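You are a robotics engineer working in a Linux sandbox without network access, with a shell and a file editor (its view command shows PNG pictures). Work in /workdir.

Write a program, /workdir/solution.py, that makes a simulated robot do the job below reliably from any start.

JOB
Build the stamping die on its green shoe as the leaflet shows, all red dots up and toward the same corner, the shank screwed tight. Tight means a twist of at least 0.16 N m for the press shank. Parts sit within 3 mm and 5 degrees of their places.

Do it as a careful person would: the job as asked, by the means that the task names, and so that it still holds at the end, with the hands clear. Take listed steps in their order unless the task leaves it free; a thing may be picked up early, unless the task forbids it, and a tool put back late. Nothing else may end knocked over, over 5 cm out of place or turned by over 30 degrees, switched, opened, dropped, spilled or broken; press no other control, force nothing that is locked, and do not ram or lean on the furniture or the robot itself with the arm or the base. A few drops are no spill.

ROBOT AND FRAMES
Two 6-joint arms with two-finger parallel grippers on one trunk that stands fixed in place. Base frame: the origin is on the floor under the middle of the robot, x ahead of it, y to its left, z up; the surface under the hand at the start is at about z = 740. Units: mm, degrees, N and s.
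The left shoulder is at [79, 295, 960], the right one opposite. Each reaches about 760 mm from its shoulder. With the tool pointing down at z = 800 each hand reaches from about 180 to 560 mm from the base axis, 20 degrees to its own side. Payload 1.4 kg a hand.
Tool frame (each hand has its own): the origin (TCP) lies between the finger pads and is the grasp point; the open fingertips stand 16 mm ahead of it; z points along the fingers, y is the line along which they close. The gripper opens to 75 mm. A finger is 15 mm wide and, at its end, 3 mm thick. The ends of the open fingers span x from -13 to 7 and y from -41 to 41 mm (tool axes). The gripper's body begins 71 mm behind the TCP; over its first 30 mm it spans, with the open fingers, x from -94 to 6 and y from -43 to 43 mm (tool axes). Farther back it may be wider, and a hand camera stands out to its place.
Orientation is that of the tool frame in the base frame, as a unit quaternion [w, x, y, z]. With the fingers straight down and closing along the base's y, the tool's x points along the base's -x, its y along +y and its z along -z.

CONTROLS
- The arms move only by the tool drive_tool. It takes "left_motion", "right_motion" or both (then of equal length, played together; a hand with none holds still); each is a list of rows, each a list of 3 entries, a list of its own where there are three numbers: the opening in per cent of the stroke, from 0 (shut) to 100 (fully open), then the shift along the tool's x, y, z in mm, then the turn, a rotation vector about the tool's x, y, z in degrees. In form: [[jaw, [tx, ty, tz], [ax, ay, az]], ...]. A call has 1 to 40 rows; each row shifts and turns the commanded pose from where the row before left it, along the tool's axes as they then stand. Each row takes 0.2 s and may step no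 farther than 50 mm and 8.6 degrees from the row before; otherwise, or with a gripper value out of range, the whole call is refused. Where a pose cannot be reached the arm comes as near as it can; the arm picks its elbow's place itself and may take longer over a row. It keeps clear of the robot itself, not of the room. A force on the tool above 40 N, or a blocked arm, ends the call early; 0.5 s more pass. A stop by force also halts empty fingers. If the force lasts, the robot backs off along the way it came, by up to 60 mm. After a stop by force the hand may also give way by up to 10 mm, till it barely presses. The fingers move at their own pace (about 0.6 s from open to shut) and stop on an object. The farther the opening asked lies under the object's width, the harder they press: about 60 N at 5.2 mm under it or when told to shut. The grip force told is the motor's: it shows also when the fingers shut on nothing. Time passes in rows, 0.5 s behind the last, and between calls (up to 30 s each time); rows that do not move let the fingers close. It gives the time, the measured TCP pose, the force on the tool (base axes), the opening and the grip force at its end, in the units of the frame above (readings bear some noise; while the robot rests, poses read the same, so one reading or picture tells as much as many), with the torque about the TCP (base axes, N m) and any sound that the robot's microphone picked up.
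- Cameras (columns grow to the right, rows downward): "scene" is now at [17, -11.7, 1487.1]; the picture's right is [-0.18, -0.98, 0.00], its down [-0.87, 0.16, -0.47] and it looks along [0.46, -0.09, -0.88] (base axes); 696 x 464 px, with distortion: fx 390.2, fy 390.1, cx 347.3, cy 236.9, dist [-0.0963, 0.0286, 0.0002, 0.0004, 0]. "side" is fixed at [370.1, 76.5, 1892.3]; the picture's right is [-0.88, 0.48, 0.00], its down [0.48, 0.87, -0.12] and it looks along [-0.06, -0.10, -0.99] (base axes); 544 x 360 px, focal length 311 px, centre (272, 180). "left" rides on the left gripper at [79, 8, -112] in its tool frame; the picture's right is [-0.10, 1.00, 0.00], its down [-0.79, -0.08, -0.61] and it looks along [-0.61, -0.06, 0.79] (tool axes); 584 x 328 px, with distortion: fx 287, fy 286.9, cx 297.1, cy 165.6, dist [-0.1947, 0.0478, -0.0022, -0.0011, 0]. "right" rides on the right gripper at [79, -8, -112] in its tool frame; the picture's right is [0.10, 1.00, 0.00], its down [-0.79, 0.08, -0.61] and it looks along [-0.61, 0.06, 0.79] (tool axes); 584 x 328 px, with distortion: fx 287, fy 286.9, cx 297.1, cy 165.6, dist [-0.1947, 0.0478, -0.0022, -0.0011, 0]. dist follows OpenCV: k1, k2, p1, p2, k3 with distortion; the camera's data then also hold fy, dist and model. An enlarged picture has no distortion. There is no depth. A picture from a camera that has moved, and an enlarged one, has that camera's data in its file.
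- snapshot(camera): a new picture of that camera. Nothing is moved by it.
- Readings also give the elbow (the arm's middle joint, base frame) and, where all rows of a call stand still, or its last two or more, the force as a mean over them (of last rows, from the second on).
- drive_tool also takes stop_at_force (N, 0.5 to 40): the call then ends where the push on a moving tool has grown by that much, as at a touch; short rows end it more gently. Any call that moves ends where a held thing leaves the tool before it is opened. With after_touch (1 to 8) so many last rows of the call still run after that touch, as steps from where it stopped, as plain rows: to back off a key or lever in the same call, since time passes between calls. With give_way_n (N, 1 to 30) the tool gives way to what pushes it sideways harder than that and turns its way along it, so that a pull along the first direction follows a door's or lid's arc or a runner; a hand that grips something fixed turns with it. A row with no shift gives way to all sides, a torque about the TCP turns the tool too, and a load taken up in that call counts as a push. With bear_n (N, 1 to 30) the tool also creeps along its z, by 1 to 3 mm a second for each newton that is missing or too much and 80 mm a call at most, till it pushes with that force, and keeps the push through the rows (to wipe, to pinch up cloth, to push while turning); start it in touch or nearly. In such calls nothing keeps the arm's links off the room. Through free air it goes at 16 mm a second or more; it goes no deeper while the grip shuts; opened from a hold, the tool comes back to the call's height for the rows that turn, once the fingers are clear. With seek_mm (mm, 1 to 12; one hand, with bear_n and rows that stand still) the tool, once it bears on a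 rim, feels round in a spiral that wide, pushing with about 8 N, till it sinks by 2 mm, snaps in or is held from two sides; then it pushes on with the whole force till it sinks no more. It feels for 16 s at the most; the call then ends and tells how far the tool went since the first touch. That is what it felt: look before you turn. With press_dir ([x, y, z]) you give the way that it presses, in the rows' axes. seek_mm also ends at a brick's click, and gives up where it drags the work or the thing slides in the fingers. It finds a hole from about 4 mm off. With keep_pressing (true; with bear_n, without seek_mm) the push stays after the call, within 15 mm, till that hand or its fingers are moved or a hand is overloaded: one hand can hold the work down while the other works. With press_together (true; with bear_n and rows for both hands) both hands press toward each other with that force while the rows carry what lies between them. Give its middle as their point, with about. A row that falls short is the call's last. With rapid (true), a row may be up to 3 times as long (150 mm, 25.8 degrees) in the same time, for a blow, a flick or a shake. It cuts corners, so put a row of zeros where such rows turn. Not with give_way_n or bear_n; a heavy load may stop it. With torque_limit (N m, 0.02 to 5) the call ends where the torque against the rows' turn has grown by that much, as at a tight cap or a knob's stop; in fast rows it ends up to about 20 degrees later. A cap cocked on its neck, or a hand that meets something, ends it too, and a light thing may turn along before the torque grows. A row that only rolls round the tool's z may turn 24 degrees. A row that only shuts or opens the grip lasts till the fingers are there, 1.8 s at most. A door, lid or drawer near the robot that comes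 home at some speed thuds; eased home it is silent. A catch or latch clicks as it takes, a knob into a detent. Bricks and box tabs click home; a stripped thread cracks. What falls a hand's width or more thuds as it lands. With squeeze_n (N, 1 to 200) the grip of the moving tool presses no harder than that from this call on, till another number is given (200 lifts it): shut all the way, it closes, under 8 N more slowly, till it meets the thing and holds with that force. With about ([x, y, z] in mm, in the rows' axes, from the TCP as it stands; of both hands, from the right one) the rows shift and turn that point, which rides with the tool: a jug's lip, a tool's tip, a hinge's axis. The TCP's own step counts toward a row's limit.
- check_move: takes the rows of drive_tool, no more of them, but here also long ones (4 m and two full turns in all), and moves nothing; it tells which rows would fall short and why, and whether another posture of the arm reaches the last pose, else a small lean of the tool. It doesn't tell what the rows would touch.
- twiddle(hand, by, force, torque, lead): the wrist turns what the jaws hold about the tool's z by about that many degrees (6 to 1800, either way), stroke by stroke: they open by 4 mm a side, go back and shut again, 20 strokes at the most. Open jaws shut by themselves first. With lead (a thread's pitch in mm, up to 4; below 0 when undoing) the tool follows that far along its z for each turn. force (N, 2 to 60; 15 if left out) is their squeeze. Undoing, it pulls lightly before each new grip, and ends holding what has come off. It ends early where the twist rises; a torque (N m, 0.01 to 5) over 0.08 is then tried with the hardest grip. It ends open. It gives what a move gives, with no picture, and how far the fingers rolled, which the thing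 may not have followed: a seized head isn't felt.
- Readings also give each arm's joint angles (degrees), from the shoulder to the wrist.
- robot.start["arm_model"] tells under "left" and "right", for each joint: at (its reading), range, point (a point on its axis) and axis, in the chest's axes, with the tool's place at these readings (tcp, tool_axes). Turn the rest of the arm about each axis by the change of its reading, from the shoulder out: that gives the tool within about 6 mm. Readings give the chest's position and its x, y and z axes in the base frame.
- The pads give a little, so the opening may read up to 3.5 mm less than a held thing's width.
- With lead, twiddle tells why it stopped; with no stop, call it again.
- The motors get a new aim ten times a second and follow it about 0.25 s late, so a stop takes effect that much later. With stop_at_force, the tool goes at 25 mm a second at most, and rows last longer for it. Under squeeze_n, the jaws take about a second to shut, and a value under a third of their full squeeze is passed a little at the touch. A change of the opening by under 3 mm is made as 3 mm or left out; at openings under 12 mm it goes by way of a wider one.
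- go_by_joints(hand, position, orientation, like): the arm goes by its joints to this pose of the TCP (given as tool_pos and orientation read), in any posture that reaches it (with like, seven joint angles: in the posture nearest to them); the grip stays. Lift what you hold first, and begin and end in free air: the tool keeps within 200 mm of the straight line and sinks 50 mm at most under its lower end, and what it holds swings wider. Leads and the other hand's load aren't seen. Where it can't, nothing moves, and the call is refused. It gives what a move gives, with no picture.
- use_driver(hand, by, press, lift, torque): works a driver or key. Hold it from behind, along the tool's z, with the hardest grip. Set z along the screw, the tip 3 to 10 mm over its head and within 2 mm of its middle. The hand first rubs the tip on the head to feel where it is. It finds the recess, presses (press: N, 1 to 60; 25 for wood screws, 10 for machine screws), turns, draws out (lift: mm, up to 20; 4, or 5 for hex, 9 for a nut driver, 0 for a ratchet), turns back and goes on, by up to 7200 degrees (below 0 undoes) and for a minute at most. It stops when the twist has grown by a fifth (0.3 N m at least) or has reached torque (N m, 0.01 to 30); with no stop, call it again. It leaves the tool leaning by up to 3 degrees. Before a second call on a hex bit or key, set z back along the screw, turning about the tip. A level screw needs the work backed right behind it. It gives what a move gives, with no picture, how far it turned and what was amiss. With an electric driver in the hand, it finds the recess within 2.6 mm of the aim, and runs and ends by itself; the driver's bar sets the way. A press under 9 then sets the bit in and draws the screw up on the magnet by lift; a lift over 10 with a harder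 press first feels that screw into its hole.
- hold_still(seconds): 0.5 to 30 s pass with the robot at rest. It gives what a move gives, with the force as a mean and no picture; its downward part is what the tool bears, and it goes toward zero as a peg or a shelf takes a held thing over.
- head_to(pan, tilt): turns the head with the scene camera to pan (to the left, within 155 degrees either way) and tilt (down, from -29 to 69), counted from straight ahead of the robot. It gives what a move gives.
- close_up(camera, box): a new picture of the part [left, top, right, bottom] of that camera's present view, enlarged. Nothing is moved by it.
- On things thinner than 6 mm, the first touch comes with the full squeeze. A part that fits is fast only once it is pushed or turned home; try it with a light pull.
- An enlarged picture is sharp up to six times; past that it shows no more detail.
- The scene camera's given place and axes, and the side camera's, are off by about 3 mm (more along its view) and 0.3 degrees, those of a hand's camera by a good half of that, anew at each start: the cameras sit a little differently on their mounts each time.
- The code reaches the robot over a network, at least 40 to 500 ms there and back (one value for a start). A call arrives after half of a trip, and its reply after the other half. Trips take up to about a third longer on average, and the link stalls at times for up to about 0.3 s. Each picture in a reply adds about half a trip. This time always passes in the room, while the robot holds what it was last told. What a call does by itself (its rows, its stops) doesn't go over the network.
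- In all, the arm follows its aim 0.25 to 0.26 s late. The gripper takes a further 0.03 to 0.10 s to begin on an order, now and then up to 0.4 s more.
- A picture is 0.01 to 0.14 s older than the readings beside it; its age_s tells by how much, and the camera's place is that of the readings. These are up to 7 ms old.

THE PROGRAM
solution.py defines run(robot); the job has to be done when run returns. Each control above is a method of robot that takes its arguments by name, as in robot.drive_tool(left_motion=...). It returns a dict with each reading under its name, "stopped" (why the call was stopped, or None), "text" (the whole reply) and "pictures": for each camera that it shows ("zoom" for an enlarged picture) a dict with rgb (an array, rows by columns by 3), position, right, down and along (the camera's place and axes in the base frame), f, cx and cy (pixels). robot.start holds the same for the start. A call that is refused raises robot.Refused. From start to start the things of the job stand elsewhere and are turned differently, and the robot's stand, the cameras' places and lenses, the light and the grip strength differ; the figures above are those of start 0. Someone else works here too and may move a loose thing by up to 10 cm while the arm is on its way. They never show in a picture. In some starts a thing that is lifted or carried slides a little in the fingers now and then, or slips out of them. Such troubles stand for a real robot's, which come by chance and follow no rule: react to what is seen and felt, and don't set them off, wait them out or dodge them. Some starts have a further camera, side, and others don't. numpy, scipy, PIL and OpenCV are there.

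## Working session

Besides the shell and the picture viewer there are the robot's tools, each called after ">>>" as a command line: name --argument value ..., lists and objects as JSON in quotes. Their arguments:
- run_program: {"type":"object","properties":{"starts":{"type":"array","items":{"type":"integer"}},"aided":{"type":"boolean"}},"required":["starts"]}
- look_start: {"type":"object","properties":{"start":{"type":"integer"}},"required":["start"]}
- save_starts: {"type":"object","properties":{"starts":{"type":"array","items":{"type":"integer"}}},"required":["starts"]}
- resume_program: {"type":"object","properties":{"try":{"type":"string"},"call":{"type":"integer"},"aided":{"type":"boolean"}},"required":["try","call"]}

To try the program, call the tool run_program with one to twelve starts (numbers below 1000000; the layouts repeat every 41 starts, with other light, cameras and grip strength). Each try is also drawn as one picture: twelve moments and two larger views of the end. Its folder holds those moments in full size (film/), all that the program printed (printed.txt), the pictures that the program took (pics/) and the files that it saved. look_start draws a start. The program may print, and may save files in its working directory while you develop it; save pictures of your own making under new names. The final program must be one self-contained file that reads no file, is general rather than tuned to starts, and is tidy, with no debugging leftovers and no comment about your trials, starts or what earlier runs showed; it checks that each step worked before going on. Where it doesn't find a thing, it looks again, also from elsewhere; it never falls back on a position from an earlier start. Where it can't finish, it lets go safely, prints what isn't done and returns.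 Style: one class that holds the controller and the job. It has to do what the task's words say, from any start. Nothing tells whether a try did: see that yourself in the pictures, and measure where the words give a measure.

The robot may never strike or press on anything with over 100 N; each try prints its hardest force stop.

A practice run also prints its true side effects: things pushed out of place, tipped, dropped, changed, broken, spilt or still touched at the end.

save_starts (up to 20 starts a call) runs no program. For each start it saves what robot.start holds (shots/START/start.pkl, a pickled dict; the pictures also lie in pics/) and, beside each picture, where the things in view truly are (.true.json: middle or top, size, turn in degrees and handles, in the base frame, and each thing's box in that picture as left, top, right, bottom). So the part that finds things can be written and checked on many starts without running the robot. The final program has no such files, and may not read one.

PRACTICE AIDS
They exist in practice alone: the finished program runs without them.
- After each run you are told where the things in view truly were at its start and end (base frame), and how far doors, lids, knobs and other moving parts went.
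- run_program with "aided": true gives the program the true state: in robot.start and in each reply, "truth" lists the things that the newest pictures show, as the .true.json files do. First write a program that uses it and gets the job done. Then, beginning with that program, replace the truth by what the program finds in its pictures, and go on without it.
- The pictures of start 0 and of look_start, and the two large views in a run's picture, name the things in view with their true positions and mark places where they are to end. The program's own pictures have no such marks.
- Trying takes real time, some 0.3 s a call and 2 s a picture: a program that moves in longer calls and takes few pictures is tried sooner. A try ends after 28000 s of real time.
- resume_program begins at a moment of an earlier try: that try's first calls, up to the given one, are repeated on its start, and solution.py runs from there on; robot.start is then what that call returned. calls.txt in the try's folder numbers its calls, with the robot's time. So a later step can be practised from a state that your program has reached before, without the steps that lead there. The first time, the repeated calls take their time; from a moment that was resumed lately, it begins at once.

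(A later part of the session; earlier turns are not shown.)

```bash
cd /workdir; cat src/c_sight.py
```

```text
# ---------------------------------------------------------------------------------- sight

ON_TABLE = spread((4, 4, 0.2), (0.05, 0.05, 3))
ASKEW = spread(4, 5)
GRID_STEP = 5
GRID = np.stack(np.meshgrid(np.arange(130, 1000, GRID_STEP), np.arange(-800, 470, GRID_STEP), TABLE + 2), -1)[:, :, 0]


class Frame:
    """A pose within a parent frame (the base frame if None), the covariance of it, and the body there."""

    def __init__(self, T, parent=None, cov=None, kind=None):
        self.T, self.parent, self.cov, self.kind = T, parent, cov, kind
        self.shape = SHAPES.get(kind)
        self.seat = None                    # where in its parent it is expected
        self.place = None                   # the hole or seat that it was last in or over
        self.built_in = False
        self.askew = False                  # whether it leans on other things or lies on them
        self.last_seen = None               # where it was when it got lost
        self.refuted = []                   # the poses at which a closer look didn't find it
        self.rivals = []                    # the poses that one picture of it, askew, leaves open

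    def put(self, parent, T, cov):
        self.parent, self.T, self.seat, self.cov = parent, T, T, cov

    def world(self):
        return self.T if self.parent is None else self.parent.world() @ self.T

    def rides_on(self, other):
        return self is other or (self.parent is not None and self.parent.rides_on(other))

    def corners(self, margin=0):
        return apply(self.world(), list(itertools.product(*zip(self.shape.low - margin, self.shape.high + margin))))

    def middle(self):
        return apply(self.world(), self.shape.middle)

    def distance(self, points):
        return self.shape.distance(apply(inv(self.world()), points))

    def extent(self):
        corners = self.corners()
        return corners.min(0), corners.max(0)

    def is_near(self, T):
        """Whether a pose has the body in about the same place, with its axis about the same way."""
        return norm(apply(T, self.shape.middle) - self.middle()) < 12 and abs(T[:3, 2] @ self.world()[:3, 2]) > 0.95

    def jacobian(self, points):
        """How base-frame points that ride on this frame move with its shift and turn: n x 3 x 6."""
        R = np.eye(3) if self.parent is None else self.parent.world()[:3, :3]
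        arms = points - self.world()[:3, 3]
        swing = np.cross(R.T[None], arms[:, None]).transpose(0, 2, 1)
        return np.concatenate([np.broadcast_to(R, swing.shape), swing], 2)


class Place(Frame):
    """The seat of a part in or on a host, and how far the part goes in from its first touch."""

    def __init__(self, kind, host, seat, depth):
        super().__init__(pose(seat), host, kind=kind)
        self.depth, self.taken = depth, False
        self.covered = self.shape.is_plate  # whether the part, held over it, hides it from the hand
        self.nudge = np.zeros(3)            # how far beside its measured position it is felt for

    def world(self):
        return pose(self.nudge) @ super().world()

    def error(self, part):
        return offset(self.world(), part.world())

    def is_under(self, part):
        """Whether the part stands upright in this place or over it."""
        error = self.error(part)
        return norm(error[:2]) < 5 and norm(error[3:5]) < 20 * DEG

    def holds_fast(self, part):
        """Whether the part is in so deep that it can't swing aside."""
        return self.is_under(part) and self.error(part)[2] < self.depth - 12

    def foot_height(self, part):
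        """How high over the seat the part's foot is, at its higher end."""
        error = self.error(part)
        return error[2] + norm(error[3:5]) * 0.38 * self.shape.sizes[0]

    def root(self):
        return self.parent.parent or self.parent


class View:
    """An enlarged picture, which has no distortion, and the frame of its camera."""

    def __init__(self, picture, camera, blockers):
        self.camera, self.blockers = camera, blockers
        self.f, self.centre = picture["f"], np.array([picture["cx"], picture["cy"]])
        self.rgb = picture["rgb"]
        self.size = np.array(self.rgb.shape[1::-1])
        self.image = cv2.GaussianBlur(self.rgb.astype(np.float32), (0, 0), 0.9)
        shown = cv2.dilate(self.rgb.max(2), np.ones((5, 5)))
        self.filled = cv2.erode(shown, np.ones((11, 11)), borderValue=0) > 0
        self.edge_maps = {}

    def project(self, points):
        local = apply(inv(self.camera.world()), points)
        return self.f * local[:, :2] / np.maximum(local[:, 2:], 1e-3) + self.centre, local

    def pixel(self, points):
        """The rows and the columns at which points show; the picture's rim for those outside."""
        return tuple(np.clip(self.project(points)[0].round(), 0, self.size - 1).astype(int).T[::-1])

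    def visible(self, points, bodies):
        index = np.flatnonzero(self.filled[self.pixel(points)])
        eye = self.camera.world()[:3, 3]
        for body in dict.fromkeys([*self.blockers, *bodies]):
            T = inv(body.world())
            index = index[~body.shape.hides(apply(T, eye), apply(T, points[index]))]
        return index

    def contour(self, body):
        T = body.world()
        points, tangents = body.shape.contour(apply(inv(T), self.camera.world()[:3, 3]))
        return apply(T, points), tangents @ T[:3, :3].T

    def visible_edges(self, bodies):
        """For each body, the indices of its edge samples that are in sight."""
        points = [self.contour(body)[0] for body in bodies]
        index = self.visible(np.vstack(points), bodies)
        ends = np.cumsum([0] + [len(p) for p in points])
        return {body: index[(index >= a) & (index < b)] - a for body, a, b in zip(bodies, ends, ends[1:])}

    def samples(self, seen, free):
        """Pixels and normals of edge samples, and how the pixels move with the free frames."""
        R = self.camera.world()[:3, :3]
        out = []
        for body, index in seen.items():
            points, tangents = (a[index] for a in self.contour(body))
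            pixels, local = self.project(points)
            normals = np.cross(local, tangents @ R)[:, :2]
            normals /= np.linalg.norm(normals, axis=1, keepdims=True) + 1e-9
            depth = local[:, 2, None, None]
            flow = (R.T[None, :2] - local[:, :2, None] / depth * R.T[2]) * self.f / depth
            J = np.zeros((len(index), 2, 6 * len(free)))
            for k, frame in enumerate(free):
                sign = body.rides_on(frame) - self.camera.rides_on(frame)
                if sign:
                    J[..., 6 * k:6 * k + 6] = sign * flow @ frame.jacobian(points)
            out.append((pixels, normals, J))
        return [np.concatenate(column) for column in zip(*out)]

    def edges_near(self, pixels, normals, width, count=4):
        """The offsets and strengths of the strongest edges across each sample."""
        steps = np.arange(-width - 2, width + 3)
        profile = 0
        for aside in (-1.5, 0, 1.5):
            at = (pixels + aside * normals[:, ::-1] * [-1, 1])[:, None] + steps[:, None] * normals[:, None]
            profile = profile + cv2.remap(self.image, at.astype(np.float32), None, cv2.INTER_LINEAR,
                                          borderMode=cv2.BORDER_REPLICATE) / 3
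        slope = np.linalg.norm(profile[:, 2:] - profile[:, :-2], axis=2) / 2
        a, b, c = slope[:, :-2], slope[:, 1:-1], slope[:, 2:]
        strengths = np.where((b >= a) & (b > c), b, 0)
        offsets = steps[2:-2] + np.clip(0.5 * (a - c) / np.minimum(a - 2 * b + c, -1e-6), -1, 1)
        best = np.argsort(-strengths, axis=1)[:, :count]
        strengths = np.take_along_axis(strengths, best, 1)
        return np.take_along_axis(offsets, best, 1), strengths ** 2 / (strengths ** 2 + 3.0 ** 2)

    def edge_map(self, step):
        """For eight directions, how near each pixel of a picture reduced by `step` lies to such an edge."""
        if 1 not in self.edge_maps:
            gx, gy = (cv2.Sobel(self.image, -1, *d) / 8 for d in ((1, 0), (0, 1)))
            xx, yy, xy = (gx * gx).sum(2), (gy * gy).sum(2), (gx * gy).sum(2)
            power = np.hypot(xx - yy, 2 * xy)
            angle = np.arctan2(2 * xy, xx - yy)
            strength = power / (power + 3.5 ** 2)
            self.edge_maps[1] = [strength * np.clip(np.cos(angle - k * np.pi / 4), 0, 1) ** 3 for k in range(8)]
        key = ("reduced", step)
        if key not in self.edge_maps:
            maps = [cv2.dilate(m, np.ones((step | 1, step | 1)))[::step, ::step] for m in self.edge_maps[1]]
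            self.edge_maps[key] = np.pad([cv2.GaussianBlur(m, (0, 0), 0.8) for m in maps], ((0, 0), (1, 1), (1, 1)))
        return self.edge_maps[key]

    def support(self, seen):
        """The share of the edge samples that lie on an edge of the picture."""
        if sum(map(len, seen.values())) < 8:
            return 0.0
        pixels, normals, _ = self.samples(seen, [])
        offsets, weights = self.edges_near(pixels, normals, 3)
        return float((weights * np.exp(-(offsets / 1.6) ** 2)).max(1).mean())

    def refine(self, seen, free, prior, widths):
        """Moves the free frames till the edges meet the picture's.  Returns what the picture tells of them."""
        stiffness = np.zeros((6 * len(free),) * 2)
        for k, frame in enumerate(free):
            stiffness[6 * k:6 * k + 6, 6 * k:6 * k + 6] = np.linalg.inv(frame.cov)
        information = 0 * stiffness
        if sum(map(len, seen.values())) < 8:
            return information
        for width in widths:
            pixels, normals, J = self.samples(seen, free)
            J = np.einsum("ni,nij->nj", normals, J)
            offsets, weights = self.edges_near(pixels, normals, width)
            pull = stiffness @ np.concatenate([offset(frame.T, T) for frame, T in zip(free, prior)])
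            step = np.zeros(len(pull))
            for sigma in np.geomspace(width / 2.2, max(0.7, width / 5), 4):
                likely = weights * np.exp(-0.5 * ((offsets - (J @ step)[:, None]) / sigma) ** 2)
                likely /= (likely.sum(1, keepdims=True) + 0.15) * (1.5 * sigma) ** 2
                information = (J * likely.sum(1)[:, None]).T @ J
                step = np.linalg.solve(information + stiffness, J.T @ (likely * offsets).sum(1) + pull)
            for k, frame in enumerate(free):
                frame.T = moved(frame.T, step[6 * k:6 * k + 6])
        return information

    def guesses(self, seen, frame, count, budget=40000):
        """Tries a grid of poses over the frame's spread; returns the best distinct ones and the grid's step."""
        pixels, normals, J = self.samples(seen, [frame])
        keep = np.linspace(0, len(pixels) - 1, min(len(pixels), 130)).astype(int)
        root = np.linalg.cholesky(frame.cov)
        pixels, normals, J = pixels[keep], normals[keep], J[keep] @ root
        _, reach, modes = np.linalg.svd(np.einsum("ni,nij->nj", normals, J) / np.sqrt(len(keep)), full_matrices=False)
        step = 2
        while np.prod(2 * np.floor(2.8 * reach / step + 0.4) + 1) > 3 * budget:
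            step += 1
        counts = (2.8 * reach / step + 0.4).astype(int)
        ticks = [np.arange(-n, n + 1) * step / max(r, 1e-6) for r, n in zip(reach, counts)]
        grid = np.stack(np.meshgrid(*ticks, indexing="ij"), -1).reshape(-1, 6)
        grid = grid[(grid ** 2).sum(1) < 3.3 ** 2]
        maps = self.edge_map(step)
        plane = np.round(np.arctan2(normals[:, 1], normals[:, 0]) / np.pi * 8).astype(np.int32) % 8
        motion, trials = (J @ modes.T / step).astype(np.float32), grid.astype(np.float32)
        column, row = (np.clip(trials @ motion[:, a].T + (pixels[:, a] / step + 1.5).astype(np.float32),
                               0, maps.shape[2 - a] - 1).astype(np.int32) for a in (0, 1))
        scores = maps.ravel()[(plane * maps.shape[1] + row) * maps.shape[2] + column].mean(1)
        scores -= 0.004 * (grid ** 2).sum(1)
        found = []
        while len(found) < count and scores.max() > -1:
            best = np.argmax(scores)
            found.append((float(scores[best]), moved(frame.T, root @ modes.T @ grid[best])))
            scores[np.linalg.norm((grid - grid[best]) * reach, axis=1) < 2.1 * step] = -1
        return found, step

    def search(self, bodies, frame, count=5):
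        """Finds the pose of one frame within its spread.  Returns how well the bodies' edges then fit."""
        prior = frame.T
        seen = self.visible_edges(bodies)
        if sum(map(len, seen.values())) < 12:
            return 0.0
        found, step = self.guesses(seen, frame, count)
        results = []
        for _, frame.T in found:
            self.refine(seen, [frame], [prior], (2 * step + 2, step + 2, 4))
            seen_now = self.visible_edges(bodies)
            self.refine(seen_now, [frame], [prior], (4, 3))
            away = offset(prior, frame.T)
            support = self.support(seen_now)
            results.append((support - 0.003 * away @ np.linalg.solve(frame.cov, away), support, frame.T))
        _, support, frame.T = max(results, key=lambda result: result[0])
        return support

    def shortlist(self, bodies, poses, count):
        """Of many rough poses of the first body, the few that look best, each moved to its best guess."""
        root, ranked = bodies[0], []
        for root.T in poses:
            seen = self.visible_edges(bodies)
            if sum(map(len, seen.values())) > 25:
                score, root.T = self.guesses(seen, root, 1, 2500)[0][0]
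                ranked.append((score * (0.4 + self.agreement(bodies)), root.T))
        return [T for _, T in sorted(ranked, key=lambda guess: -guess[0])[:count]]

    def search_among(self, body, poses):
        """Finds a body near one of many poses.  Returns how well its edges then fit."""
        fits = [(0.0, body.T)]
        for body.T in self.shortlist([body], poses, 6):
            fits.append((self.search([body], body, 2), body.T))
        support, body.T = max(fits, key=lambda fit: fit[0])
        return support

    def tints(self, points):
        return np.log(self.image[self.pixel(points)] + 4) @ np.array([[1 / 3, 1, 0], [1 / 3, -1, 1], [1 / 3, 0, -1]])

    def table_tint(self):
        """The table's colour in this picture: that of the yellowish part of all that is in sight at its level."""
        points = GRID[::2, ::2].reshape(-1, 3)
        tints = self.tints(points[self.visible(points, [])])
        if len(tints) < 10:
            return np.array([5.1, 0.08, 0.12])
        tint = tints[np.argsort(tints[:, 1] + tints[:, 2])[len(tints) * 7 // 10]]
        for _ in range(3):
            tint = np.median(tints[np.abs(tints - tint)[:, 1:].max(1) < 0.045], 0)
        return tint

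    def likeness(self, points, colours):
        """How much the picture has these colours at these points."""
        means, spreads = np.moveaxis([COLOURS[colour] for colour in colours], 1, 0)
        return np.exp(-0.25 * (((self.tints(points) - self.table_tint - means) / spreads) ** 2).sum(1) ** 2)

    def agreement(self, bodies):
        """How well the picture has the first body's colours, each colour counting alike."""
        points, colours = (np.array(column) for column in zip(*bodies[0].shape.spots))
        points = apply(bodies[0].world(), points)
        rays = self.camera.world()[:3, 3] - points
        index = self.visible(points + 3 * rays / np.linalg.norm(rays, axis=1, keepdims=True), bodies)
        if not len(index):
            return 0.0
        alike = self.likeness(points[index], colours[index])
        return float(np.mean([alike[colours[index] == colour].mean() for colour in set(colours[index])]))

    def steepness(self, body):
        """The sine of the angle at which the camera looks onto the body's top."""
        return unit(apply(inv(body.world()), self.camera.world()[:3, 3]) - body.shape.middle)[2]

    def lacks_dot(self, body):
        """Whether the body's red dot should be in plain sight, but isn't there."""
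        points = apply(body.world(), np.reshape([p for p, colour in body.shape.spots if colour == "red"], (-1, 3)))
        points = points[self.visible(points, [body])]
        return len(points) > 2 and self.steepness(body) > 0.25 and self.tints(points)[:, 1].max() < 0.4

    def shows_holes(self, bar):
        """Whether a bar's holes show where they should: over 0 if so, under 0 if not, and 0 if that can't be told."""
        index = self.visible_edges([bar])[bar]
        index = index[(np.abs(bar.shape.edges[index, :2]) < bar.shape.high[:2] - 1).all(1)]
        return self.support({bar: index}) - 0.25 if abs(self.steepness(bar)) > 0.3 and len(index) > 8 else 0

    def corrects_roll(self, bar):
        """Turns a square bar onto its next face if its holes show better so.  Tells whether it did."""
        T, holes = bar.T, self.shows_holes(bar)
        rolls = [T @ turn(X, angle * DEG, bar.shape.middle) for angle in (90, -90)]
        bar.T = max(rolls, key=lambda rolled: rolled[2, 2])
        if self.shows_holes(bar) > holes + 0.15:
            return True
        bar.T = T
        return False

    def share_in_sight(self, bodies):
        """How much of the first body's near side is in the picture and not hidden by something else."""
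        T, points = inv(bodies[0].world()), self.contour(bodies[0])[0]
        facing = ~bodies[0].shape.hides(apply(T, self.camera.world()[:3, 3]), apply(T, points))
        return len(self.visible(points, bodies[:1])) / facing.sum()

    def confirm(self, bodies, count=2):
        """Fits bodies that ride on the first of them.  Tells how sure it is that they are there."""
        support = self.search(bodies, bodies[0], count)
        low, high = bodies[0].extent()
        ring = GRID[((GRID > low - 16) & (GRID < high + 16))[..., :2].all(2)]
        ring = ring[np.abs(bodies[0].distance(ring) - 11) < 5]
        ring = ring[self.visible(ring, bodies)]
        bare = 1 if bodies[0].askew else self.likeness(ring, ["shade"]).mean() if len(ring) else 0
        return (support * (0.5 + 0.5 * self.agreement(bodies)) * min(1.0, 0.3 + bare)
                * min(1.0, 0.2 + self.share_in_sight(bodies)))

    def ranked_fits(self, bodies, guesses):
        """The scores and the poses of the first body's fits near these poses, the best first."""
        root = bodies[0]
        fits = [(0.0, root.T)]
        for root.T in guesses:
            score = self.confirm(bodies) - 0.1 * min(2, sum(map(root.is_near, root.refuted)))
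            if not self.mistakes(root):
                fits.append((score, root.T))
        return sorted(fits, key=lambda fit: -fit[0])

    def mistakes(self, body):
        """Whether a body's middle lies within a known thing, or just in front of its twin."""
        sight_line = self.toward_eye(body.middle(), np.linspace(TABLE, body.middle()[2], 30)[:, None])
        return any(other.distance(sight_line if other.kind == body.kind else sight_line[-1:]).min() < 0
                   for other in self.blockers if other is not body)

    def seeds(self, body, count):
        """The places on the table's level where a patch of the body's colours shows: with table round it, or, if
        the body is askew, beside or in front of known things of other colours."""
        def blurred(index, values, width):
            layer = np.zeros(len(points), np.float32)
            layer[index] = values
            return cv2.GaussianBlur(layer.reshape(GRID.shape[:2]), (0, 0), width / GRID_STEP)

        points, colours = GRID.reshape(-1, 3), body.shape.colours()
        size = np.sqrt(np.sort(body.shape.sizes)[1:].prod())
        index = free = self.visible(points, [])
        setting = blurred(free, self.likeness(points[free], ["table"]), size / 2 + 10)
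        if body.askew:
            sparse = copy.copy(self)
            sparse.blockers = [other for other in self.blockers
                               if other.kind not in HOSTS or other.shape.colours() & colours - {"red"}]
            index = sparse.visible(points, [])
            setting = np.minimum(5 * blurred(np.setdiff1d(index, free), 1, size / 2 + 10), 1)
        rows, columns = self.pixel(points[index])
        busy = self.edge_map(8).max(0)[rows // 8 + 1, columns // 8 + 1]
        alike = np.max([self.likeness(points[index], [colour]) for colour in colours], 0)
        patches = blurred(index, busy * alike, size / 3.5) * np.sqrt(setting)
        peaks = (patches > 0.03) & (patches == cv2.dilate(patches, np.ones((int(size / GRID_STEP) | 1,) * 2)))
        return GRID[peaks][np.argsort(-patches[peaks])[:count]]

    def toward_eye(self, points, heights):
        """The points at these heights that show where the given ones do."""
        eye = self.camera.world()[:3, 3]
        return points + (eye - points) * (heights - points[..., 2:]) / (eye[2] - points[..., 2:])

    def locate(self, bodies, tilt, doubt):
        """Looks all over the table for the first body, resting so, with the others on it.  Puts it where it
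        fits best and tells how well."""
        root = bodies[0]
        root.T = way = root.shape.resting(tilt)
        reach = root.shape.sizes.max() / 9 + 4
        root.askew, root.cov = False, spread((reach, reach, 0.1), (0.05, 0.05, 4))
        places = self.toward_eye(self.seeds(root, 5), root.middle()[2])
        yaws = np.arange(0, 1 if root.shape.is_round() and abs(way[2, 2]) > 0.9 else 360, 15) * DEG
        guesses = self.shortlist(bodies, [pose(p * [1, 1, 0], rot(Z * yaw)) @ way for p in places for yaw in yaws], 6)
        root.cov = ON_TABLE + doubt
        score, T = self.ranked_fits(bodies, guesses)[0]
        root.T = root.shape.fallen(T, tilt)
        return score

    def relief(self):
        """How high the known things stand over each point of the grid."""
        tops = np.full(GRID.shape[:2], TABLE)
        for body in self.blockers:
            inside = body.distance(GRID * [1, 1, 0] + Z * body.middle()[2]) < 0
            tops[inside] = np.maximum(tops[inside], body.extent()[1][2])
        return tops

    def landing(self, body, point, R, relief):
        """The pose, turned so, in which a body that shows at this point lies on the table or on known things."""
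        middles = self.toward_eye(point, TABLE + np.arange(160, 0, -3)[:, None])
        points = middles[:, None] + (body.shape.edges[::4, :3] - body.shape.middle) @ R.T
        cells = (points[..., :2] - GRID[0, 0, :2]) / GRID_STEP + 0.5
        cells = np.clip(cells, 0, np.array(relief.shape[::-1]) - 1).astype(int)
        sunk = (points[..., 2] < relief[cells[..., 1], cells[..., 0]]).mean(1)
        stuck = (sunk > 0.2) | (points[..., 2].min(1) < TABLE + 2)
        return pose(middles[np.argmax(np.r_[stuck[1:], True])], R) @ pose(-body.shape.middle)

    def locate_askew(self, body):
        """Looks for a body that leans or lies on known things.  Puts it where it fits best and tells how well."""
        body.askew, relief = True, self.relief()
        reach = body.shape.sizes.max() / 9 + 3
        body.cov = spread((reach, reach, 0.1), 6)
        rotations = body.shape.any_turns(max(60, *map(norm, WAYS[body.kind])))
        poses = [self.landing(body, seed, R, relief) for seed in self.seeds(body, 3) for R in rotations]
        guesses = self.shortlist([body], poses, 80)
        body.cov = spread((4, 4, 3), 8)
        fits = self.ranked_fits([body], [T for _, T in self.ranked_fits([body], guesses)[:24]])
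        (score, body.T), body.rivals = fits[0], [T for _, T in fits]
        return score
```

```bash
cd /workdir; cat src/f_builder.py | sed -n 520,860p
```

```text
        return 6 * max(0, 1 - seen / min(70, len(bodies[0].shape.edges) / 4)) ** 2

    def plan(self, arm, part, start, goal, place=None):
        """The cheapest way to bring a part from one pose to another, on the table or in a place, in one grip."""
        holds, widths, costs, unseen = grips(part.kind)
        lift = 15 + place.depth if place else 15
        picking, starts = self.grip_costs(arm, part, start, 50, 5)
        placing, goals = self.grip_costs(arm, part, goal, lift, 3, among=np.isfinite(picking))
        total = costs + picking + placing + (10 * unseen if place else 0)
        unchecked = np.full(len(total), place is not None)
        while unchecked[k := np.argmin(total)] and np.isfinite(total[k]):
            total[k] += self.blindness(arm, place, raised(goals[k], lift - 6), holds[k], widths[k])
            unchecked[k] = False
        return SimpleNamespace(cost=total[k], arm=arm, part=part, grip=holds[k], width=widths[k],
                               start=starts[k], goal=goals[k])

    def standing_room(self, part, poses):
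        """For each pose of a part, how far it would be from other things and from the rim of the known table."""
        points = apply(poses, part.shape.edges[::2, :3])
        rim = ConvexHull(np.vstack(self.ground)).equations
        free = np.minimum(25 - (points[..., :2] @ rim[:, :2].T + rim[:, 2]).max((1, 2)), 30)
        for body in self.things:
            low, high = body.extent()
            near = (free > 0) & (points.min(1) < high + 30).all(1) & (points.max(1) > low - 30).all(1)
            if body is not part and near.any():
                free[near] = np.minimum(free[near], body.distance(points[near]).min(1))
        return free

    def free_spots(self, part, count=300):
        """Poses on the table, clear of all other things, in which the part could be set down.  A guide that lies
        on its side need only be turned so far that it tips upright."""
        tipped = [30 * X, -30 * X] if part.kind == "guide" and part.world()[2, 2] < 0.5 else []
        ways = [part.shape.resting(tilt) for tilt in WAYS[part.kind] + tipped]
        ways = [T for T in ways if -0.3 < T[2, 2] - part.world()[2, 2] < 1.3] or ways[:1]
        draws = self.random.uniform((220, -600, 0), (560, 200, 2 * np.pi), (3000, 3))
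        poses = np.array([pose((x, y, 0), rot(Z * yaw)) @ ways[k % len(ways)] for k, (x, y, yaw) in enumerate(draws)])
        return poses[self.standing_room(part, poses) > 15][:count]

    def plan_relay(self, part, place):
        """The cheapest move to a free spot from which the right hand can take the part on to its place."""
        costs, unseen = grips(part.kind)[2:]
        spots, goal = self.free_spots(part), place.world()

        def rough(arm, known):
            among = known <= min(np.sort(known)[min(len(known) - 1, 70)], 99)
            return np.array([(known + self.grip_costs(arm, part, T, 50, 5, False, among)[0]).min() for T in spots])

        placing = self.grip_costs(self.right, part, goal, place.depth + 15, 3)[0]
        onward = rough(self.right, costs + 10 * unseen + placing)
        stuck = 25 - 5 * spots[:, 2, 2]
        options = []
        for arm in self.arms:
            total = rough(arm, costs + self.grip_costs(arm, part, part.world(), 50, 5)[0]) + np.minimum(onward, stuck)
            total += np.linalg.norm(spots[:, :3, 3] - part.world()[:3, 3], axis=1) / 1000 + 0.5 * (arm is self.left)
            options += [(cost, arm, T) for cost, T in zip(total, spots) if np.isfinite(cost)]
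        best = None
        for k, (estimate, arm, T) in enumerate(sorted(options, key=lambda option: option[0])[:25]):
            if best and best.cost < estimate + 0.5 + 0.2 * k:
                break
            plan = self.plan(arm, part, part.world(), T)
            plan.cost += min(self.plan(self.right, part, T, goal, place).cost, 25 - 5 * T[2, 2])
            best = min(best or plan, plan, key=lambda option: option.cost)
        return best

    def plan_drag(self, part):
        """The cheapest short drag over the table to where a part can be gripped properly, if there is one."""
        T, costs = part.world(), grips(part.kind)[2]
        ways = np.repeat([rot(Z * k * 30 * DEG) @ X for k in range(12)], 3, 0) * np.tile([40, 75, 110], 12)[:, None]
        sweeps = np.array([pose(s * way) @ T for way in ways for s in np.linspace(0.2, 1, 5)])
        ways = ways[self.standing_room(part, sweeps).reshape(len(ways), -1).min(1) > 8]
        onward = [min((costs + self.grip_costs(arm, part, pose(way) @ T, 50, 5)[0]).min() for arm in self.arms)
                  + norm(way) / 100 for way in ways]
        poses, widths, awkward = rough_grips(part)
        options = []
        for arm in self.arms:
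            picking = awkward + self.strain(arm, poses, widths, 50, 0, None, room=1.5)
            index = np.argsort(picking)[:60]
            for k in np.argsort(onward)[:8]:
                dragging = [self.strain(arm, pose(share * ways[k]) @ poses[index], widths[index], 50, 0, part)
                            for share in (0.33, 0.67, 1)]
                total = onward[k] + picking[index] + np.mean(dragging, 0)
                best = index[np.argmin(total)]
                options.append(SimpleNamespace(cost=total.min(), arm=arm, part=part, width=widths[best], start=T,
                                               way=ways[k], grip=inv(T) @ poses[best]))
        return min(options, key=lambda option: option.cost, default=None)

    # -------------------------------------------------------------- handling

    def grip_pose(self, plan, height=0):
        return raised(plan.part.world() @ plan.grip, height)

    def feel_to(self, plan, height):
        if not self.slide(plan.arm, self.grip_pose(plan, height), stop_at_force=15) or norm(self.lag(plan.arm)) > 9:
            raise Setback(f"the hand met something at the {plan.part.kind}")

    def sight(self, arm, part):
        """Looks at a part that is about to be taken, and sees that its dot and its holes are where they should be."""
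        view = self.look(arm, part)
        if not view or view.lacks_dot(part) or (part.askew and view.mistakes(part)):
            self.refute(part.parent if part.parent and not self.look(arm, part.parent) else part)
        if part.kind == "guide" and part.parent is None and view.corrects_roll(part):
            raise Setback("the guide lies on another face")

    def reach_for(self, plan):
        """Brings the open fingers down round a part."""
        arm, part = plan.arm, plan.part
        alike = inv(part.world()) @ plan.start
        part.T, part.seat = part.T @ alike, None if part.seat is None else part.seat @ alike
        self.attempt = self.grip_pose(plan)
        rim = part.extent()[1][2] - apply(self.attempt, hand_balls(plan.width)[:6, :3])[:, 2].min()
        arm.expect()
        hover = self.attempt[2, 3] + rim + 15 + 2.5 * np.sqrt(arm.tool.cov[2, 2])
        if self.clearance(arm, arm.solve(raised(self.attempt, hover - self.attempt[2, 3]))[0][None], (75,))[0] > 8:
            arm.jaw = 75.0
        else:
            self.park(arm)
            self.set_jaw(arm, opening(plan.width, 6))
        self.travel(arm, self.lifted(arm, arm.solve(self.attempt)[0], hover))
        self.sight(arm, part)
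        arm.jaw = opening(plan.width, 6)
        for _ in range(3):
            self.feel_to(plan, rim + 6)
            self.sight(arm, part)
            if norm(offset(arm.tool.T, self.grip_pose(plan))[:2]) < 2:
                break
        self.feel_to(plan, 0)

    def grasp(self, plan):
        """Centres the fingers on the part between them and shuts them."""
        arm, part = plan.arm, plan.part
        weights = [0.7, 0.7, 1, 30, 30, 30]
        for _ in range(3):
            if not self.look(arm, part) or norm(offset(arm.tool.T, self.grip_pose(plan)) * weights) < 1.2:
                break
            self.slide(arm, self.grip_pose(plan))
        arm.width = plan.width - 1
        self.set_jaw(arm, 0)
        if abs(arm.gap - arm.width) > 3:
            raise Setback(f"the fingers missed the {part.kind}")
        miss = offset(inv(plan.grip), inv(arm.tool.T) @ part.world()) * [1, 0, 1, 0, 1, 0]
        arm.origin, arm.pickup = copy.copy(part), arm.tool.T
        if part.place:
            part.place.taken = False
        part.put(arm.tool, moved(inv(plan.grip), miss), IN_FINGERS)
        arm.held, part.askew, part.refuted = part, False, []

    def pick(self, plan):
        self.wake(plan.arm)
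        self.reach_for(plan)
        self.grasp(plan)

    def drag(self, plan):
        """Takes a part in a light grip, as it happens to lie, or hooks it by a hole, and draws it over the table."""
        arm = plan.arm
        self.wake(arm)
        self.reach_for(plan)
        self.set_jaw(arm, 0, squeeze_n=20)
        arm.width = arm.gap
        if not plan.width:
            self.lower(arm, 14)
        self.slide(arm, pose(plan.way + (2 if plan.width else -3) * Z) @ arm.tool.T, stop_at_force=25)
        self.set_jaw(arm, plan.width, squeeze_n=200)
        self.slide(arm, raised(arm.tool.T, 35))
        self.lose(plan.part)
        self.unsure = True

    def lift(self, arm):
        """Lifts the gripped part, and puts it back at once if it doesn't come along as it should."""
        part, gripped = arm.held, arm.held.T
        self.slide(arm, raised(arm.tool.T, 40))
        if not self.sees_hold(arm) or np.abs(apply(inv(gripped) @ part.T, part.shape.edges[:, :3])
                                             - part.shape.edges[:, :3]).max() > 7:
            self.lay_back(arm)
            raise Setback(f"the {part.kind} slid in the fingers")

    def carry(self, arm, goal):
        """Takes the held part to a pose, and sees how it sits in the fingers before it comes down to it."""
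        part = arm.held
        T = goal @ inv(part.T)
        self.travel(arm, self.lifted(arm, arm.solve(T)[0], T[2, 3] + part.shape.sizes[2] / 4))
        if not self.sees_hold(arm) or arm.solve(goal @ inv(part.T))[1] < 0:
            raise Setback(f"the {part.kind} has moved in the fingers")
        self.travel(arm, arm.solve(goal @ inv(part.T))[0])

    def let_go(self, arm):
        """Opens the fingers and draws them up off the part."""
        part, arm.held = arm.held, None
        part.T, part.parent, part.seat, part.cov = part.world(), None, None, ON_TABLE
        self.set_jaw(arm, opening(arm.width, 4))
        self.slide(arm, raised(arm.tool.T, 35))

    def lower(self, arm, reach):
        """Goes down by this much at most, till what is held stands on something."""
        floor = arm.tool.T[2, 3] - reach
        for _ in range(4):
            if self.slide(arm, raised(arm.tool.T, floor - arm.tool.T[2, 3]), stop_at_force=6):
                return
            height = arm.tool.T[2, 3]
            self.slide(arm, raised(arm.tool.T, -3.5))
            if arm.tool.T[2, 3] > height - 1.7 or self.reply[arm.name + "_wrist_force"][2] > 14:
                return

    def set_down(self, arm, goal):
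        part = arm.held
        self.carry(arm, raised(goal, 16))
        self.lower(arm, 36)
        self.let_go(arm)
        part.T, part.place = pose((*part.T[:2, 3], goal[2, 3]), goal[:3, :3]), None
        if part.kind == "guide" and goal[2, 2] > 0.5:
            part.T = part.shape.fallen(part.T, UPRIGHT)
        self.sight(arm, part)

    def lay_back(self, arm):
        """From over the spot where it was taken, lowers the held part by feel and lets it go."""
        part, origin = arm.held, arm.origin
        self.lower(arm, arm.tool.T[2, 3] - arm.pickup[2, 3] + 4)
        self.let_go(arm)
        part.T, part.place = origin.T, origin.place
        if origin.parent:
            part.put(origin.parent, origin.T, IN_BLOCK)

    def put_back(self, arm):
        """Frees the hand: a part that is half in stays there, any other goes back to where it came from."""
        part, home = arm.held, arm.origin.place
        if part.place and norm(part.place.error(part)[:3]) < part.place.depth - 1:
            self.let_go(arm)
            self.lose(part)
        elif home and home.parent in self.things and self.sees_hold(arm):
            arm.origin.place = None
            home.T = nearest_like(part.kind, home.T, arm.origin.T)
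            self.approach(arm, home)
            self.enter(arm, home)
            self.push_home(arm, home)
        else:
            self.travel(arm, arm.solve(raised(arm.pickup, 50))[0])
            self.lay_back(arm)

    def wiggle(self, arm, pivot, shift, tilt):
        """Circles the held part in a widening spiral, by shifting it and by tilting it about the pivot."""
        start = arm.placed(arm.aim)
        poses = []
        for k, size in enumerate(np.r_[np.linspace(0, 1, 30), 0.6, 0.3, 0]):
            way = size * np.array([np.cos(k * 0.9), np.sin(k * 0.9), 0])
            poses.append(pose(shift * way) @ turn(way * tilt + Z * size * np.sin(k * 0.55), DEG, pivot) @ start)
        poses = arm.forward(arm.solve(np.array(poses))[0])
        self.drive(arm, [offset(np.eye(4), step) for step in inv(poses[:-1]) @ poses[1:]])

    def misfit(self, arm, place):
        """Looks at the held part and at its place, unless that is covered.  Returns the shift and the turn from
        the place to the part."""
        if place.covered:
            made_out = self.sees_hold(arm)
        else:
            made_out = self.look(arm, place.parent, place) or self.look(arm, place.root())
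        if not made_out:
            raise Setback(f"the {place.kind} can't be made out over its seat")
        self.note("error", place.error(arm.held))
        return place.error(arm.held)

    def over(self, arm, place, height):
        """The pose of the tool that has the held part this high over its place."""
        return raised(place.world(), height) @ inv(arm.held.T)

    def aside(self, arm, place):
        """The shift that takes the held part off a covered place, to the side with more room."""
        shifts = np.outer((-1, 1), place.world()[:3, 1]) * ASIDE * place.covered
        q, room = arm.solve(np.array([pose(1.3 * shift) @ self.over(arm, place, place.depth + 10) for shift in shifts]))
        return shifts[np.argmax(np.minimum(room, self.clearance(arm, q, (round(arm.gap),), load=arm.held)))]

    def sight_place(self, arm, place):
        if not self.look(arm, place.root()):
            raise Setback(f"the {place.root().kind} isn't where it was")

    def approach(self, arm, place):
        """Carries the held part over its place."""
        self.attempt = self.over(arm, place, 0)
        self.carry(arm, pose(1.3 * self.aside(arm, place)) @ raised(place.world(), place.depth + 15))
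        self.sight_place(arm, place)
        arm.held.place = place

    def line_up(self, arm, place):
        """Brings the held part close over its place.  A covered place is measured on the way in from the side."""
        if place.covered:
            shift = self.aside(arm, place)
            for share in (1.3, 1):
                self.slide(arm, pose(share * shift) @ self.over(arm, place, place.depth + 10))
            self.sight_place(arm, place)
            self.slide(arm, self.over(arm, place, place.depth + 8))
        for _ in range(4):
            self.slide(arm, self.over(arm, place, place.depth + 3))
            error = self.misfit(arm, place)
            if norm(error[:2]) < 1.0 and norm(error[3:]) < 1.0 * DEG:
                return

    def back_out(self, arm, place):
        self.slide(arm, self.over(arm, place, place.depth + 4 + 6 * place.covered), 30, pressing=True)

    def dips_in(self, arm, place, pressing):
        """Lowers the held part a little way into its place, and tells whether all of its foot has gone in."""
        self.slide(arm, self.over(arm, place, place.depth - 5), 20, pressing)
        self.misfit(arm, place)
        return place.foot_height(arm.held) < place.depth - 1.7

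    def enter(self, arm, place):
        """Lines the held part up over its place and feels it in."""
        ahead = unit((place.world()[:3, 3] - arm.camera.world()[:3, 3]) * [1, 1, 0])
        try:
            for place.nudge in np.dot(NUDGES, [ahead, np.cross(Z, ahead)]):
                self.line_up(arm, place)
                if self.dips_in(arm, place, False):
                    return
                self.wiggle(arm, place.world()[:3, 3], 2.2, 0)
                if self.dips_in(arm, place, True):
                    return
                self.back_out(arm, place)
        finally:
            place.nudge = np.zeros(3)
        raise Setback(f"the {place.kind} doesn't go in")

    def push_home(self, arm, place):
        """Takes the held part down to its seat, lets it go and sees that it stays there."""
        part, last, stalls = arm.held, np.inf, 0
        while True:
            self.slide(arm, self.over(arm, place, -3), 40, pressing=True, stop_at_force=9)
            height = self.misfit(arm, place)[2]
            if height < 2.5:
                break
            stalls += height > last - 1.5
            if stalls > 3:
                raise Setback(f"the {part.kind} doesn't go down")
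            if place.foot_height(part) > place.depth - 2:
                self.back_out(arm, place)
                self.enter(arm, place)
            elif height > last - 1.5:
                self.slide(arm, self.over(arm, place, height - 2), 20, pressing=True)
                self.wiggle(arm, place.world()[:3, 3] + Z * (place.depth - 5), 0.5, 2)
            last = min(last, height)
        self.let_go(arm)
        if not self.settle(arm, part):
            raise Setback(f"the {part.kind} isn't down in its place")
```

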